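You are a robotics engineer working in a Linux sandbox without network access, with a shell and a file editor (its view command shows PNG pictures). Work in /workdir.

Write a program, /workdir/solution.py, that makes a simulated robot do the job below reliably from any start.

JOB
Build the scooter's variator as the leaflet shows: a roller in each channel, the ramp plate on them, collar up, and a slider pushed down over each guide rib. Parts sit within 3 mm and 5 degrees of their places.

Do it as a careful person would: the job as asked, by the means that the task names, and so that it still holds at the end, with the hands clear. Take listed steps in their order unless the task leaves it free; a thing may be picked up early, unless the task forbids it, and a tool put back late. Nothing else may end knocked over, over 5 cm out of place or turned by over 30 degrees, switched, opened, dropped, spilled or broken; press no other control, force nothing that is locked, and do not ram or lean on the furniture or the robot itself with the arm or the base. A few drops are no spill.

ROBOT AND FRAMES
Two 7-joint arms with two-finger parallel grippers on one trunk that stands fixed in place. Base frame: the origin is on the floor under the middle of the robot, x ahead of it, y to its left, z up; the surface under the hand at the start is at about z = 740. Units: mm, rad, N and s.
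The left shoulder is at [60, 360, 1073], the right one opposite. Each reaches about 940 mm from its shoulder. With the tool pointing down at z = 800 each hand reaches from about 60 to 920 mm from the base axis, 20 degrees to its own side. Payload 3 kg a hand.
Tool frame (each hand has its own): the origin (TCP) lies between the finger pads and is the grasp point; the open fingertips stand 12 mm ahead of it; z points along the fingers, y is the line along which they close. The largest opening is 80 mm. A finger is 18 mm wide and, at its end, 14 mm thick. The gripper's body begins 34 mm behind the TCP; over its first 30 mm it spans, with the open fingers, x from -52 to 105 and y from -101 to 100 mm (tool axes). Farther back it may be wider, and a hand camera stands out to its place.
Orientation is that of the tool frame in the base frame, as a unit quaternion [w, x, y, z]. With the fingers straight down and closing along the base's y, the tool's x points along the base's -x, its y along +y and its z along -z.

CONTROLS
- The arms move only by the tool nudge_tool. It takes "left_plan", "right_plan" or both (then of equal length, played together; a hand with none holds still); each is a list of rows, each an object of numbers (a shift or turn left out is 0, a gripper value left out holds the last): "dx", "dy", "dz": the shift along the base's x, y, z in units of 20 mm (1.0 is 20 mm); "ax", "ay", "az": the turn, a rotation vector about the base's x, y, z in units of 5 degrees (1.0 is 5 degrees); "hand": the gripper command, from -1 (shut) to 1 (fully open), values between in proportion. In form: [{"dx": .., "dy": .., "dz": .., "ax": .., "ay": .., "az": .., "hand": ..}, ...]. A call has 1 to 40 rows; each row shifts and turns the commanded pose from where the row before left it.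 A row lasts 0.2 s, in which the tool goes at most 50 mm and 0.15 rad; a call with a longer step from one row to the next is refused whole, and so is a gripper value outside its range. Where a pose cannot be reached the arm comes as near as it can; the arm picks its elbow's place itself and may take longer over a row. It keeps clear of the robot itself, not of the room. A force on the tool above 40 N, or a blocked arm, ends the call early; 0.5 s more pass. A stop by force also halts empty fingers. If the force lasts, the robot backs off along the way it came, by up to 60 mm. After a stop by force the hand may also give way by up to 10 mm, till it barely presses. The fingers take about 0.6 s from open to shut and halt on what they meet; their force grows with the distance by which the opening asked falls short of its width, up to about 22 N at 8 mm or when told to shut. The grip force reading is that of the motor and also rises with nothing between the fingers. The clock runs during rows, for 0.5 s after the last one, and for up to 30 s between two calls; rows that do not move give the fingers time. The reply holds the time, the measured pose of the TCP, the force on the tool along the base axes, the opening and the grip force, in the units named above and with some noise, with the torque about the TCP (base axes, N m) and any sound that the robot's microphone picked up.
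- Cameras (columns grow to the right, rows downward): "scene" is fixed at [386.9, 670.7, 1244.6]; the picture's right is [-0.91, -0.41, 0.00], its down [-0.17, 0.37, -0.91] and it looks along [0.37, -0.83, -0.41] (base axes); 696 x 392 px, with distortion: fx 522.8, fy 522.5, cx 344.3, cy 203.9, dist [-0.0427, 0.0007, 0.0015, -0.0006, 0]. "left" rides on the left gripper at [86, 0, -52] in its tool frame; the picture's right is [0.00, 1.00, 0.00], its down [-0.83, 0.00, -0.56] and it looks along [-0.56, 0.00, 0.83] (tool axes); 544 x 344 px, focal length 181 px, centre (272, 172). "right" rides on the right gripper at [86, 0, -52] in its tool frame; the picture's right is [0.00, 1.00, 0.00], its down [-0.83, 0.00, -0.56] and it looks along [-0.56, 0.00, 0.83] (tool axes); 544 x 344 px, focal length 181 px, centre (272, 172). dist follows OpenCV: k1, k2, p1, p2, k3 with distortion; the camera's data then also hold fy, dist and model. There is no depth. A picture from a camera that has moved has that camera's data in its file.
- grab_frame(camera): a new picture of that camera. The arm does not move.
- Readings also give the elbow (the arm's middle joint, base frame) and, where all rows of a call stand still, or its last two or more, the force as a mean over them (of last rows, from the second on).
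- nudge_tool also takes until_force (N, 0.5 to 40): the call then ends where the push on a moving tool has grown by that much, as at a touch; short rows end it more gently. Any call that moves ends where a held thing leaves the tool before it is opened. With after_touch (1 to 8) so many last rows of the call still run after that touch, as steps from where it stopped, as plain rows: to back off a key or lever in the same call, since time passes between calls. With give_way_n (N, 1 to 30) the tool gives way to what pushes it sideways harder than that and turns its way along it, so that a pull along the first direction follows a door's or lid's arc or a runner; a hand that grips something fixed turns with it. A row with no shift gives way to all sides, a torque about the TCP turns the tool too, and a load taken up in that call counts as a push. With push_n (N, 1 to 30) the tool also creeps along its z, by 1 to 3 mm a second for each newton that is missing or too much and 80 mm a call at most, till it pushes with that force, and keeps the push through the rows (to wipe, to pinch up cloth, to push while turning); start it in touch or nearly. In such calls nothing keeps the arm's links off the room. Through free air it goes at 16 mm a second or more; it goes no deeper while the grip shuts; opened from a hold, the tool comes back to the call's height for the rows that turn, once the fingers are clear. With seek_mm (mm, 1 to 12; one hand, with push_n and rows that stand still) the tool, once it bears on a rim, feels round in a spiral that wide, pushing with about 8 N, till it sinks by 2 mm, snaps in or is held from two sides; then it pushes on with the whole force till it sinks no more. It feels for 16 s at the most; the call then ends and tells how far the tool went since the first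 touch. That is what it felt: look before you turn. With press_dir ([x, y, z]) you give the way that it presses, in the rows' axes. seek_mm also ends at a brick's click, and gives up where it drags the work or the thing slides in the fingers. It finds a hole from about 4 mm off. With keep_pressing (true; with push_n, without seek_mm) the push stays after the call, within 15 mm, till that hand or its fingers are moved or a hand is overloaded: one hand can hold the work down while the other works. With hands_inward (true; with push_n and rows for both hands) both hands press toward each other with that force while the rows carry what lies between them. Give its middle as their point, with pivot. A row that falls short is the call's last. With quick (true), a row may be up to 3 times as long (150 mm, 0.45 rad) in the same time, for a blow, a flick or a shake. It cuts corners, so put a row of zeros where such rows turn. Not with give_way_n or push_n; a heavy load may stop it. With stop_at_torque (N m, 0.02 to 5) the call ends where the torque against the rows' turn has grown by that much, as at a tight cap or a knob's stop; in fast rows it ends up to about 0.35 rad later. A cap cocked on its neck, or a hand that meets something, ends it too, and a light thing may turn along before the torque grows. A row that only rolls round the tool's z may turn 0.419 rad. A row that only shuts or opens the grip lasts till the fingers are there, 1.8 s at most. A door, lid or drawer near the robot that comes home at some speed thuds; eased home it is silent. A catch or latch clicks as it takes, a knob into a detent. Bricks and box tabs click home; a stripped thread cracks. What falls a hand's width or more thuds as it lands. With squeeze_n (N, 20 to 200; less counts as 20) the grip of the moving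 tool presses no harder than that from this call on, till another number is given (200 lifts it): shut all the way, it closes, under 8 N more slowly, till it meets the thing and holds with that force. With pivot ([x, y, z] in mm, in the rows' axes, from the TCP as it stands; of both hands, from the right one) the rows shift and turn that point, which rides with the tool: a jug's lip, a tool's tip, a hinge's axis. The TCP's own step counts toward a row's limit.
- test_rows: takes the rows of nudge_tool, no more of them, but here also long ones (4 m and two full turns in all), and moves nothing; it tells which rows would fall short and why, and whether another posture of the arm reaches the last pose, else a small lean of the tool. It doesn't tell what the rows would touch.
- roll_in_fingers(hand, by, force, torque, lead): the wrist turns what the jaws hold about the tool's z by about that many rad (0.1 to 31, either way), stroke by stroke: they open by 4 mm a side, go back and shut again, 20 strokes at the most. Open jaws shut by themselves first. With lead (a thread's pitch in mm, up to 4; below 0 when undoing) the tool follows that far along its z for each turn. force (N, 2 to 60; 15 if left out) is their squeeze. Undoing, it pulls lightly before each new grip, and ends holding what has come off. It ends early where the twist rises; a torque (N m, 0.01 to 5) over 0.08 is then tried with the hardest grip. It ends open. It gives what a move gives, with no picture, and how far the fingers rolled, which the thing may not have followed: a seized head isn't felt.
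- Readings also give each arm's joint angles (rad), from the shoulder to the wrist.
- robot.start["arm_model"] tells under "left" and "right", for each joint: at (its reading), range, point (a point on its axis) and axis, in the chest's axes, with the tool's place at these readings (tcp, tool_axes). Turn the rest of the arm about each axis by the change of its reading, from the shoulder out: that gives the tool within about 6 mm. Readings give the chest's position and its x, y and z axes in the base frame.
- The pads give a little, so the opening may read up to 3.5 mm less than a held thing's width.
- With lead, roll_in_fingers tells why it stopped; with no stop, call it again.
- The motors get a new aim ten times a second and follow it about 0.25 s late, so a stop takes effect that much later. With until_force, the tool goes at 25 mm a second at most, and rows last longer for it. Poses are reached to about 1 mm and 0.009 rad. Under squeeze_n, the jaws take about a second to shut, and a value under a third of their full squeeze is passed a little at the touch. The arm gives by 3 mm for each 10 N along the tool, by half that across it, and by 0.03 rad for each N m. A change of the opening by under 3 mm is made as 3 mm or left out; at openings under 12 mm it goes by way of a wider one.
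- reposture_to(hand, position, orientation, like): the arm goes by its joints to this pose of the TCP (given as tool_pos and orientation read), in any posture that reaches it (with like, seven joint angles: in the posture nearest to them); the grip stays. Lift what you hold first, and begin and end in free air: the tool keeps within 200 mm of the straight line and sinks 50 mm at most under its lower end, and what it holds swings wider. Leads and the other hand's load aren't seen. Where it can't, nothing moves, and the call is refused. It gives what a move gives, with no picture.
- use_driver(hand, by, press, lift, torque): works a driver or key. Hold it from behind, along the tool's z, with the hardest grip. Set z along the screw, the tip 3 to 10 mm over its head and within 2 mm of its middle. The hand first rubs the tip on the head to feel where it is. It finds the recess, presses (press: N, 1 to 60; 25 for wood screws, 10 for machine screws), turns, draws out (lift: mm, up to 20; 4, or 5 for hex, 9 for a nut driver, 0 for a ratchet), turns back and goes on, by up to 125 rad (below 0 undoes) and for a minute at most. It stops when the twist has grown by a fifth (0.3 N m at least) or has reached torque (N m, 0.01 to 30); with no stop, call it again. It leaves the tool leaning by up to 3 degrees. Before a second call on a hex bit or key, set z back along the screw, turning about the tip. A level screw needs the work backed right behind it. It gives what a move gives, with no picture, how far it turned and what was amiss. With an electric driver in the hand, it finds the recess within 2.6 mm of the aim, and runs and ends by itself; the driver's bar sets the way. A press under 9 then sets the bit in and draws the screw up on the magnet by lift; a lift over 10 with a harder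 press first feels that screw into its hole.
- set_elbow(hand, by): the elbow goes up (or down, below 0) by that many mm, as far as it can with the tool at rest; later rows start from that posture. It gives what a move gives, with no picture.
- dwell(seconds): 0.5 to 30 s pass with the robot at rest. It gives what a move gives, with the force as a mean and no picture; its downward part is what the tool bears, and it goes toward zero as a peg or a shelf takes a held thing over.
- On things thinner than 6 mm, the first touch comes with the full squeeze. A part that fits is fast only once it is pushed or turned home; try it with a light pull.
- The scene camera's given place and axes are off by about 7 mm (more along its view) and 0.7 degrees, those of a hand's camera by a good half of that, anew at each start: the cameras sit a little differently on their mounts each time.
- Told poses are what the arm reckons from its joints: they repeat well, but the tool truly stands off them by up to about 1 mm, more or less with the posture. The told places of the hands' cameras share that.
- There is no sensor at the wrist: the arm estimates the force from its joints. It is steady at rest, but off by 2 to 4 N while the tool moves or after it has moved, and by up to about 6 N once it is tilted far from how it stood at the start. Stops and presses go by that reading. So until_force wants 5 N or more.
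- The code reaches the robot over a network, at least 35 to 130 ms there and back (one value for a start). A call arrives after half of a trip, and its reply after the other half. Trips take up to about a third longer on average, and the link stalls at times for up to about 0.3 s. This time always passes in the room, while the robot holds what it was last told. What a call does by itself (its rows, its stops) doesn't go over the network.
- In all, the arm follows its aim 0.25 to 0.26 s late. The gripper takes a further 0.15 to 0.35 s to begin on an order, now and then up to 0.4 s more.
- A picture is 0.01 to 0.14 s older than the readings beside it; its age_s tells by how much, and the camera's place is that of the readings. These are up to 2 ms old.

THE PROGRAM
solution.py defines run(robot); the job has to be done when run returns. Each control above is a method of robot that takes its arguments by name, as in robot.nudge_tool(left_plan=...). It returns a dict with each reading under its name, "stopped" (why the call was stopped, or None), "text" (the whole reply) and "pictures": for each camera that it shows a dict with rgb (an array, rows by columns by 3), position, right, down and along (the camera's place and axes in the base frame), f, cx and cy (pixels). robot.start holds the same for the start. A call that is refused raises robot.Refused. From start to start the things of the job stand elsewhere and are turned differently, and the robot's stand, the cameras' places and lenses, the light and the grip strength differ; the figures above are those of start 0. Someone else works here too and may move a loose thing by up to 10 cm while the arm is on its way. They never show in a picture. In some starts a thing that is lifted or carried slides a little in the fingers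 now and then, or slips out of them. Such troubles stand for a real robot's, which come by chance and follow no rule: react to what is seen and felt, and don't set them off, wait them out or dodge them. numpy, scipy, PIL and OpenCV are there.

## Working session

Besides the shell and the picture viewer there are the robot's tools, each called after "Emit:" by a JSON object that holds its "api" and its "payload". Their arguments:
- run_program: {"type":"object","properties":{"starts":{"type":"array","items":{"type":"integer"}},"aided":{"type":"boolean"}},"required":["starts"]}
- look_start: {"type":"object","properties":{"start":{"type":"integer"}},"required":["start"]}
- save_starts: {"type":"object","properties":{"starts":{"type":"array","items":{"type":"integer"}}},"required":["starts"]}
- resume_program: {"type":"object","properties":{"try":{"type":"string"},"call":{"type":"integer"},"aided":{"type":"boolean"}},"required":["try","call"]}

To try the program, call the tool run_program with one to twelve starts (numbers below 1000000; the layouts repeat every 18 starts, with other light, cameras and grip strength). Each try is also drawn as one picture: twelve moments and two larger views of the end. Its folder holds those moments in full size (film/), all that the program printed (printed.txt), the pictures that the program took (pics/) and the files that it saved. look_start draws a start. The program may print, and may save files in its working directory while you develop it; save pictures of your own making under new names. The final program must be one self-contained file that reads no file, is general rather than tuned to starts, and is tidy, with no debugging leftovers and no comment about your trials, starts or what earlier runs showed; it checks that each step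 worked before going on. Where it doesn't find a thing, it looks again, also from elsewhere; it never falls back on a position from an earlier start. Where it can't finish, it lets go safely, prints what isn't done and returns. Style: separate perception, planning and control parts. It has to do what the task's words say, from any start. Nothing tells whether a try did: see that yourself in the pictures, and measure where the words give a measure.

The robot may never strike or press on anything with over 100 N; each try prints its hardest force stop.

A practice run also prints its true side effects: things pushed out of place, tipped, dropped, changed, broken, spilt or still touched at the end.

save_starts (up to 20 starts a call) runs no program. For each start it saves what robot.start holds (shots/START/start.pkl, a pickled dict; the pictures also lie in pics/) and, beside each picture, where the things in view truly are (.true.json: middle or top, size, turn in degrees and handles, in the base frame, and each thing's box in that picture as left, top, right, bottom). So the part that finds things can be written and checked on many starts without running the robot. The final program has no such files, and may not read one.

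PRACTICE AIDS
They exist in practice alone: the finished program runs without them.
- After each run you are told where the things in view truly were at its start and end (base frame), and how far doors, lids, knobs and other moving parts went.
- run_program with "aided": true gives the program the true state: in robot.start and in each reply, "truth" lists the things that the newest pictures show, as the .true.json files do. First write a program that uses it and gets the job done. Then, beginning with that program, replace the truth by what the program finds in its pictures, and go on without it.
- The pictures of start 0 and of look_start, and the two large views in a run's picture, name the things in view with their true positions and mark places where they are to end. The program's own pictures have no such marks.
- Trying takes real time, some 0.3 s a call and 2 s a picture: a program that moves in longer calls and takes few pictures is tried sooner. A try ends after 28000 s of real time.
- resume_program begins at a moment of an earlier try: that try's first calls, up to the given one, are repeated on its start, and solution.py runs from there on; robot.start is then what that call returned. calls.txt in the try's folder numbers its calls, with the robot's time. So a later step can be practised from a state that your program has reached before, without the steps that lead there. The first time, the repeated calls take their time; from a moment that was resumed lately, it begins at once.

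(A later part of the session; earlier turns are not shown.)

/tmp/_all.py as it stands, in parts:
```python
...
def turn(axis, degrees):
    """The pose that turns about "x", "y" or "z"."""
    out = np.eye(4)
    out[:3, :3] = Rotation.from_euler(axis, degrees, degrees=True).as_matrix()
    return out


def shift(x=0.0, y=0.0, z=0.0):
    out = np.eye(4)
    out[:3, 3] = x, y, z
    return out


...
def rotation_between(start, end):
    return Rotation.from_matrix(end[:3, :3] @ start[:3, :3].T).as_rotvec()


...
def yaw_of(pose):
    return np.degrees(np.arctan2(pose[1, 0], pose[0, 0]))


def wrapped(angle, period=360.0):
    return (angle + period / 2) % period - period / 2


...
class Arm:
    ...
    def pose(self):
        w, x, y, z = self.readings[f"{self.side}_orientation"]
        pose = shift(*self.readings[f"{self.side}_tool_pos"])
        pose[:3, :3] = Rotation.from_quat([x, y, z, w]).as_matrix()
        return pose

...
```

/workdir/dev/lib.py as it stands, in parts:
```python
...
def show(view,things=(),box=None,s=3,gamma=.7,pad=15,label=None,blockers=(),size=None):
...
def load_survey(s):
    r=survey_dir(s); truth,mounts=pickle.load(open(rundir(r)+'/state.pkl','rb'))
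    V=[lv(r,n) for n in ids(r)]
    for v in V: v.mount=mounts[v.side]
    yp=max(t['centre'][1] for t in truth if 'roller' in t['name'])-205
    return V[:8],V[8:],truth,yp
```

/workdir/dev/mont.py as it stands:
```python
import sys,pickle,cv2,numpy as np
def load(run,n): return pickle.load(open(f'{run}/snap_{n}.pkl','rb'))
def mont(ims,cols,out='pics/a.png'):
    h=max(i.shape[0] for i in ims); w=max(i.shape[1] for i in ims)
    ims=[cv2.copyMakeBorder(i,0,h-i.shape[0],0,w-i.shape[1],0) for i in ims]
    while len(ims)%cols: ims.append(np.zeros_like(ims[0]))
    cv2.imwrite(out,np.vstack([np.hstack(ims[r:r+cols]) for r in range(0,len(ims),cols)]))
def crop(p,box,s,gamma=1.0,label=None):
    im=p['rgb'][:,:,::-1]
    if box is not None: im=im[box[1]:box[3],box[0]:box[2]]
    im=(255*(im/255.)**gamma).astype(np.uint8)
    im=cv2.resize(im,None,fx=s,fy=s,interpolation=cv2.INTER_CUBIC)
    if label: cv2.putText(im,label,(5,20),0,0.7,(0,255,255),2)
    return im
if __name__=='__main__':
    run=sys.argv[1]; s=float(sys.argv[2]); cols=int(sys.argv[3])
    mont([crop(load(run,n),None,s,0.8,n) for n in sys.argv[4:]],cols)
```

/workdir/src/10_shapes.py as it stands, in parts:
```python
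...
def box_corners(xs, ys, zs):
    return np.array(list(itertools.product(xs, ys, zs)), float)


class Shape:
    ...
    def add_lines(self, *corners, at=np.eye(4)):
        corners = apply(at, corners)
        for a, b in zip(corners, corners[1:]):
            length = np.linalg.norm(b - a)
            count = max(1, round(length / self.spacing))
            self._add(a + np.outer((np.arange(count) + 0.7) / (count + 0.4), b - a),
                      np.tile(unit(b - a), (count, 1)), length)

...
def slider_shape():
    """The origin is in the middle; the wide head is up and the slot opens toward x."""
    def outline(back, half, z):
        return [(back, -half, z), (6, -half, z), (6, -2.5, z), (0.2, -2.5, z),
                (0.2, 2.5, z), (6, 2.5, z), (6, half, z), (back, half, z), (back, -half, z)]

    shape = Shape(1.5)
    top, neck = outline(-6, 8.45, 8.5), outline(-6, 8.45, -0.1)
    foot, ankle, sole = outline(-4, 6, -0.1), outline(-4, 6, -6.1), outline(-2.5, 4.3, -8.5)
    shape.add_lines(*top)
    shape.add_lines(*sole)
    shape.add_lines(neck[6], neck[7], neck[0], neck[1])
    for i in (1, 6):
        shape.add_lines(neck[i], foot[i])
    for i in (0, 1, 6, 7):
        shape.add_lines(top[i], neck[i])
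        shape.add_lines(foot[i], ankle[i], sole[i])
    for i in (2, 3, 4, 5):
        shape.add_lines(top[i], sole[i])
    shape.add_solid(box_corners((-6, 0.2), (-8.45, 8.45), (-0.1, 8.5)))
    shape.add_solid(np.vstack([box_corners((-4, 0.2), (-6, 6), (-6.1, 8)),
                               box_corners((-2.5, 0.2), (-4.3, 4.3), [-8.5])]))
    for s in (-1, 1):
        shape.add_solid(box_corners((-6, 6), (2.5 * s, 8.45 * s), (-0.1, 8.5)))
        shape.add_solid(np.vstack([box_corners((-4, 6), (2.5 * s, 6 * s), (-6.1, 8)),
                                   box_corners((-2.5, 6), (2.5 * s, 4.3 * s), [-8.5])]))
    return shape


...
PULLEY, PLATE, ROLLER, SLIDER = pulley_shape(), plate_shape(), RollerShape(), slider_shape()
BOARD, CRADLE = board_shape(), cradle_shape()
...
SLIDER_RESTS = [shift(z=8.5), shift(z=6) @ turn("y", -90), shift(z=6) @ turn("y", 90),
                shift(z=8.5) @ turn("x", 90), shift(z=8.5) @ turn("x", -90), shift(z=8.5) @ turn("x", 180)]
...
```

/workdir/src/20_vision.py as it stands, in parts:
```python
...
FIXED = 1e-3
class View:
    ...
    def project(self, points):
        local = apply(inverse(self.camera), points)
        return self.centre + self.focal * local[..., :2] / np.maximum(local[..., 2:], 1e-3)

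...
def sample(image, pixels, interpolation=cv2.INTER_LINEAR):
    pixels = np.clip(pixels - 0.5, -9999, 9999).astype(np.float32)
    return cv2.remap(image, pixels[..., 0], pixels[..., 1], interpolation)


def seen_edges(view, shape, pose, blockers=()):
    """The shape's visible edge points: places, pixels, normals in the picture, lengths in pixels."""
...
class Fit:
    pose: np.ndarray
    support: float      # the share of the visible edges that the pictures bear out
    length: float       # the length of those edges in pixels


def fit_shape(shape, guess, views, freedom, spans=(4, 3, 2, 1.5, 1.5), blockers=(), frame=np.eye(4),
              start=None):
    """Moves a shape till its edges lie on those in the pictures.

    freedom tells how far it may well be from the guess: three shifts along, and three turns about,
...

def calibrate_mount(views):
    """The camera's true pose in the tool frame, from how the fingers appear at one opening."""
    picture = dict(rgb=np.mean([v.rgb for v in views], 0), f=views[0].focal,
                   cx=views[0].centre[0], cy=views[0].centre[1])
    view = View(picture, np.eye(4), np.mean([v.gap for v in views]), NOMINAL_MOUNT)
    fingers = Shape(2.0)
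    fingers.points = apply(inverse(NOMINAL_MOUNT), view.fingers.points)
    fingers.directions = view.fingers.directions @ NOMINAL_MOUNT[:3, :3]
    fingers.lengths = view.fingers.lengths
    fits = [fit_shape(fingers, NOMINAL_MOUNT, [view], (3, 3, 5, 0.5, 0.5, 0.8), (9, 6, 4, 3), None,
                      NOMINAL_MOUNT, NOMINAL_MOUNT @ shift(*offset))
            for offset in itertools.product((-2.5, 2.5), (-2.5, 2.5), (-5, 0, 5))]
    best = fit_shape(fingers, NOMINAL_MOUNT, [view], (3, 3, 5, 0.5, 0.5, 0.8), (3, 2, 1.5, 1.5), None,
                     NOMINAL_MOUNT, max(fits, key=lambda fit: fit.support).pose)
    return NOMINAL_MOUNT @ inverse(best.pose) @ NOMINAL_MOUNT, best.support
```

View /workdir/pics/a.png

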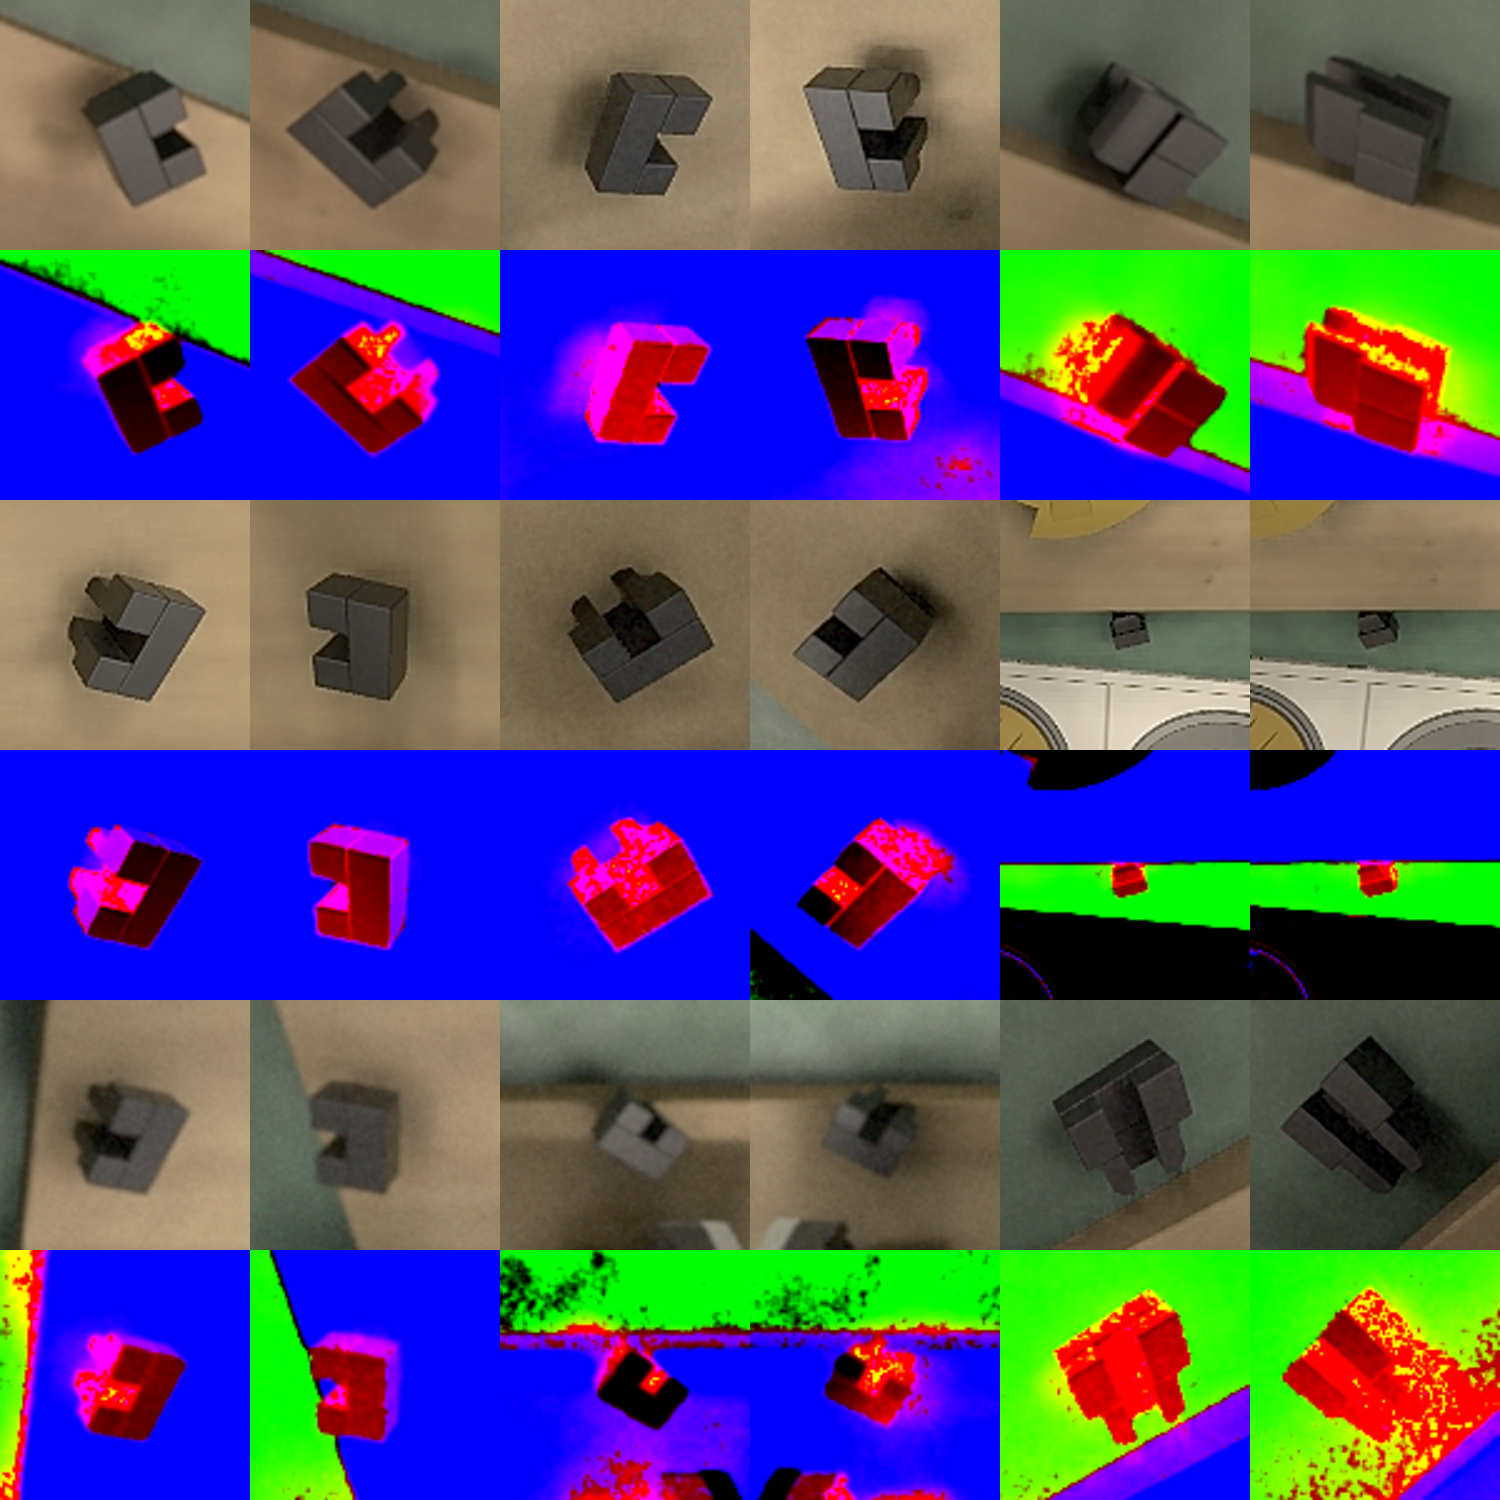

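```bash
cd /workdir; python3 - <<'EOF'
s=open('src/10_shapes.py').read()
s=s.replace("""    for i in (2, 3, 4, 5):
        shape.add_lines(top[i], sole[i])
""","""    for i in (2, 3, 4, 5):
        shape.add_lines(top[i], sole[i])
    for i, s in ((3, -1), (4, 1)):
        shape.add_lines(top[i], (0.2, 8.45 * s, 8.5), (0.2, 8.45 * s, -0.1))
""")
open('src/10_shapes.py','w').write(s)
s=open('src/20_vision.py').read()
s=s.replace("""    length: float       # the length of those edges in pixels
""","""    length: float       # the length of those edges in pixels

    @property
    def merit(self):
        \"\"\"Edges that are borne out count for a pose, and missing ones against it.\"\"\"
        return self.length * (1 - 0.35 / max(self.support, 1e-3))
""")
s=s.replace('''def calibrate_mount(views):''','''def search_shape(shape, guesses, views, reach, freedom, blockers=(), finalists=10):
    """The best fit among many guesses, each of which may be off by the reach across the level."""
    steps = np.linspace(-reach, reach, 2 * int(reach / 0.8) + 1)
    offsets = box_corners(steps, steps, [0])
    scores = np.zeros((len(guesses), len(offsets)))
    for view in views:
        across, down = (cv2.Sobel(view.smooth, -1, *order, scale=1 / 8) for order in ((1, 0), (0, 1)))
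        tensor = np.dstack([(a * b).mean(-1) for a, b in ((across, across), (across, down), (down, down))])
        tensor = cv2.GaussianBlur(tensor, (0, 0), 1.0)
        for score, guess in zip(scores, guesses):
            places, pixels, normals, sizes = seen_edges(view, shape, guess, blockers)
            if len(places):
                slides = view.project(guess[:3, 3] + offsets) - view.project(guess[:3, 3])
                xx, xy, yy = np.moveaxis(sample(tensor, pixels + slides[:, None]), -1, 0)
                (c, s) = normals.T
                lead = (xx - yy) * (c * c - s * s) + 4 * xy * c * s
                score += (np.clip(np.sqrt(np.maximum(lead, 0)) / 6, 0, 1) - 0.35) @ sizes
    fits = [fit_shape(shape, shift(*offsets[scores[i].argmax()]) @ guesses[i], views, freedom, (3, 2, 1.5, 1.5), blockers)
            for i in np.argsort(-scores.max(1))[:finalists]]
    return sorted(fits, key=lambda fit: -fit.merit)


def calibrate_mount(views):''')
open('src/20_vision.py','w').write(s)
EOF
cat > dev/t7.py <<'EOF'
from lib import *
import time
rng=np.random.default_rng(0); ims=[]
def restof(T): return int(np.argmin([np.linalg.norm(T[2,:3]-r[2,:3]) for r in SLIDER_RESTS]))
for s in range(18):
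    V,C,truth,yp=load_survey(s)
    B=shift(744,yp,754)@turn('z',90)
    S=[t for t in truth if 'slider' in t['name']][:3]
    for i,t in enumerate(S):
        views=C[2*i:2*i+2]; c=np.array(t['centre'])+rng.uniform(-3,3,3); floor=754 if t['centre'][2]>755 else 740
        t0=time.time()
        H=[shift(c[0],c[1],floor)@turn('z',a)@r for r in SLIDER_RESTS for a in range(0,360,10)]
        F=search_shape(SLIDER,H,views,5,(2,2,1,FIXED,FIXED,6),[(BOARD,B)],finalists=16); f=F[0]
        other=[g for g in F if np.degrees(np.linalg.norm(rotation_between(f.pose,g.pose)))>20]
        rank=0
        print(s,i,'rest',restof(f.pose),np.round(f.pose[:3,3]-t['centre'],1),'yaw %.1f'%wrapped(yaw_of(f.pose)-t['yaw']),'tilt',t['tilt'],'sup %.2f merit %.0f'%(f.support,f.merit),'| 2nd',('%.0f %.2f rest %d'%(other[0].merit,other[0].support,restof(other[0].pose)) if other else None),'%.1fs'%(time.time()-t0))
        if t['tilt'] or f.support<.6: ims+=[show(v,[(SLIDER,f.pose)],size=250,label=f'{s}/{i}',blockers=[(BOARD,B)]) for v in views]
mont(ims,6,'../pics/a.png')
EOF
cd dev; python3 t7.py
```

```text
0 0 rest 0 [0.3 0.  0.9] yaw 0.1 tilt 0 sup 0.64 merit 240 | 2nd 97 0.48 rest 0 0.6s
0 1 rest 0 [ 0.  -0.2  0.1] yaw -0.3 tilt 0 sup 0.70 merit 106 | 2nd 43 0.50 rest 4 0.5s
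0 2 rest 0 [ 0.4 -0.3  0.6] yaw 0.2 tilt 0 sup 0.60 merit 195 | 2nd 69 0.44 rest 0 0.5s
1 0 rest 0 [-0.5 -0.1  0.8] yaw 1.6 tilt 0 sup 0.60 merit 128 | 2nd 76 0.49 rest 0 0.6s
1 1 rest 2 [ 6.6  1.2 -2. ] yaw 30.1 tilt 0 sup 0.01 merit -162 | 2nd -167 0.01 rest 2 0.5s
1 2 rest 0 [-0.6  0.4  1.2] yaw -0.9 tilt 0 sup 0.66 merit 201 | 2nd 88 0.47 rest 0 0.5s
2 0 rest 0 [-0.5 -0.4  0.3] yaw -0.1 tilt 0 sup 0.72 merit 284 | 2nd 78 0.44 rest 0 0.5s
2 1 rest 2 [ 1.1 -3.1 -2. ] yaw 66.0 tilt 0 sup 0.00 merit -0 | 2nd -0 0.00 rest 2 0.5s
2 2 rest 0 [-0.6 -0.2  0.5] yaw -0.3 tilt 0 sup 0.70 merit 285 | 2nd 109 0.50 rest 0 0.5s
3 0 rest 0 [ 0.  -0.3 -0.6] yaw 0.5 tilt 0 sup 0.49 merit 48 | 2nd 8 0.38 rest 2 0.6s
3 1 rest 0 [-0.3 -0.4  0.3] yaw -0.3 tilt 0 sup 0.63 merit 162 | 2nd 45 0.42 rest 0 0.6s
3 2 rest 0 [-0.5 -0.1  0.7] yaw -0.4 tilt 0 sup 0.77 merit 252 | 2nd 152 0.58 rest 0 0.6s
4 0 rest 0 [-0.4 -0.2  1.2] yaw -0.0 tilt 0 sup 0.70 merit 275 | 2nd 101 0.50 rest 0 0.6s
4 1 rest 0 [-0.1  0.1  0.6] yaw 0.2 tilt 0 sup 0.63 merit 188 | 2nd 74 0.45 rest 0 0.6s
4 2 rest 0 [-0.2  0.2  0.4] yaw -0.1 tilt 0 sup 0.73 merit 155 | 2nd 19 0.40 rest 4 0.6s
5 0 rest 0 [-0.2 -0.3  0.8] yaw -0.7 tilt 0 sup 0.68 merit 253 | 2nd 97 0.49 rest 0 0.6s
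5 1 rest 0 [0.8 1.  0.1] yaw 0.3 tilt 0 sup 0.76 merit 304 | 2nd 147 0.55 rest 0 0.5s
5 2 rest 1 [ 0.3 -0.1  0.6] yaw 99.8 tilt 90 sup 0.66 merit 267 | 2nd 2 0.35 rest 2 0.6s
6 0 rest 0 [-1.2 -1.3  1.2] yaw 0.1 tilt 0 sup 0.68 merit 233 | 2nd 128 0.54 rest 0 0.6s
6 1 rest 0 [-0.8 -0.8  1.1] yaw -1.0 tilt 0 sup 0.67 merit 203 | 2nd 60 0.43 rest 0 0.6s
6 2 rest 0 [ 0.7 -0.7  1.3] yaw -0.2 tilt 0 sup 0.54 merit 155 | 2nd 48 0.41 rest 0 0.5s
7 0 rest 0 [ 0.2 -1.3  0.9] yaw -0.6 tilt 0 sup 0.55 merit 125 | 2nd 17 0.38 rest 0 0.5s
7 1 rest 0 [ 0.3 -1.1  1.2] yaw -0.6 tilt 0 sup 0.43 merit 45 | 2nd -16 0.32 rest 0 0.6s
7 2 rest 1 [-0.6 -0.2  0.3] yaw 123.7 tilt 90 sup 0.56 merit 207 | 2nd 68 0.44 rest 2 0.6s
8 0 rest 4 [0.4 1.4 0.7] yaw 0.6 tilt 90 sup 0.54 merit 151 | 2nd 50 0.43 rest 3 0.6s
8 1 rest 0 [0.4 0.7 0.3] yaw 0.3 tilt 0 sup 0.64 merit 187 | 2nd 76 0.47 rest 0 0.6s
8 2 rest 0 [-0.8  0.9  1. ] yaw -0.7 tilt 0 sup 0.60 merit 168 | 2nd 41 0.41 rest 0 0.6s
9 0 rest 0 [ 0.5 -0.7  0.5] yaw 0.3 tilt 0 sup 0.67 merit 229 | 2nd 99 0.50 rest 0 0.6s
9 1 rest 0 [-0.6 -1.   0.8] yaw 0.0 tilt 0 sup 0.70 merit 253 | 2nd 89 0.49 rest 0 0.6s
9 2 rest 0 [-0.3 -1.3  0.8] yaw 0.1 tilt 0 sup 0.71 merit 257 | 2nd 91 0.46 rest 0 0.6s
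10 0 rest 0 [-0.3  1.   1.2] yaw -0.1 tilt 0 sup 0.67 merit 145 | 2nd 63 0.49 rest 0 0.6s
10 1 rest 0 [-3.2  0.7  1. ] yaw -0.4 tilt 0 sup 0.40 merit 33 | 2nd 21 0.38 rest 4 0.6s
10 2 rest 0 [-6.9  2.5  0. ] yaw 1.8 tilt 0 sup 0.65 merit 67 | 2nd 31 0.47 rest 0 0.6s
11 0 rest 0 [-0.9  0.6  0.6] yaw 0.1 tilt 0 sup 0.64 merit 221 | 2nd 68 0.44 rest 0 0.6s
11 1 rest 0 [-0.5 -0.2  0.4] yaw -0.5 tilt 0 sup 0.75 merit 96 | 2nd 62 0.59 rest 0 0.6s
11 2 rest 0 [-0.1  0.   0.8] yaw -0.4 tilt 0 sup 0.73 merit 282 | 2nd 145 0.55 rest 0 0.6s
12 0 rest 0 [-0.7  1.1  0.5] yaw -1.4 tilt 0 sup 0.72 merit 86 | 2nd 26 0.45 rest 3 0.6s
12 1 rest 0 [-0.3  0.   0.9] yaw 0.5 tilt 0 sup 0.71 merit 290 | 2nd 146 0.54 rest 0 0.6s
12 2 rest 0 [-0.9  0.   1.3] yaw 0.2 tilt 0 sup 0.63 merit 195 | 2nd 45 0.43 rest 0 0.6s
13 0 rest 0 [ 0.2 -0.5  1. ] yaw 0.4 tilt 0 sup 0.78 merit 300 | 2nd 132 0.54 rest 0 0.6s
13 1 rest 0 [ 0.1 -0.1  1. ] yaw 0.3 tilt 0 sup 0.75 merit 280 | 2nd 134 0.56 rest 0 0.6s
13 2 rest 2 [-1.3  0.1  0.7] yaw 40.5 tilt 90 sup 0.87 merit 91 | 2nd 55 0.55 rest 1 0.6s
14 0 rest 0 [-0.2  0.9  0.5] yaw -0.1 tilt 0 sup 0.79 merit 278 | 2nd 181 0.62 rest 0 0.6s
14 1 rest 0 [0.7 0.8 0.7] yaw 0.5 tilt 0 sup 0.75 merit 246 | 2nd 122 0.53 rest 0 0.6s
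14 2 rest 0 [0.1 0.4 0.5] yaw 0.2 tilt 0 sup 0.70 merit 227 | 2nd 115 0.53 rest 0 0.6s
15 0 rest 0 [-0.2 -0.8 -0.2] yaw -1.0 tilt 0 sup 0.59 merit 200 | 2nd 117 0.50 rest 0 0.6s
15 1 rest 0 [-0.1 -0.2  0.4] yaw 0.1 tilt 0 sup 0.76 merit 296 | 2nd 152 0.56 rest 0 0.6s
15 2 rest 0 [ 0.3 -0.2  0.9] yaw -0.3 tilt 0 sup 0.77 merit 297 | 2nd 174 0.58 rest 0 0.6s
16 0 rest 0 [0.1 1.1 0.8] yaw 0.4 tilt 0 sup 0.68 merit 77 | 2nd 44 0.54 rest 0 0.6s
16 1 rest 0 [-0.6  0.3  0.8] yaw -0.1 tilt 0 sup 0.53 merit 88 | 2nd 5 0.36 rest 0 0.6s
16 2 rest 0 [-0.2  0.7  0.9] yaw 0.1 tilt 0 sup 0.61 merit 177 | 2nd 80 0.47 rest 0 0.6s
17 0 rest 0 [-0.2  0.8  1.4] yaw -0.3 tilt 0 sup 0.70 merit 271 | 2nd 113 0.50 rest 0 0.6s
17 1 rest 0 [-0.6  0.8  0.9] yaw -1.2 tilt 0 sup 0.69 merit 246 | 2nd 113 0.51 rest 0 0.6s
17 2 rest 3 [-0.2  0.6  1.5] yaw -0.9 tilt 90 sup 0.38 merit 30 | 2nd -57 0.28 rest 4 0.6s
```

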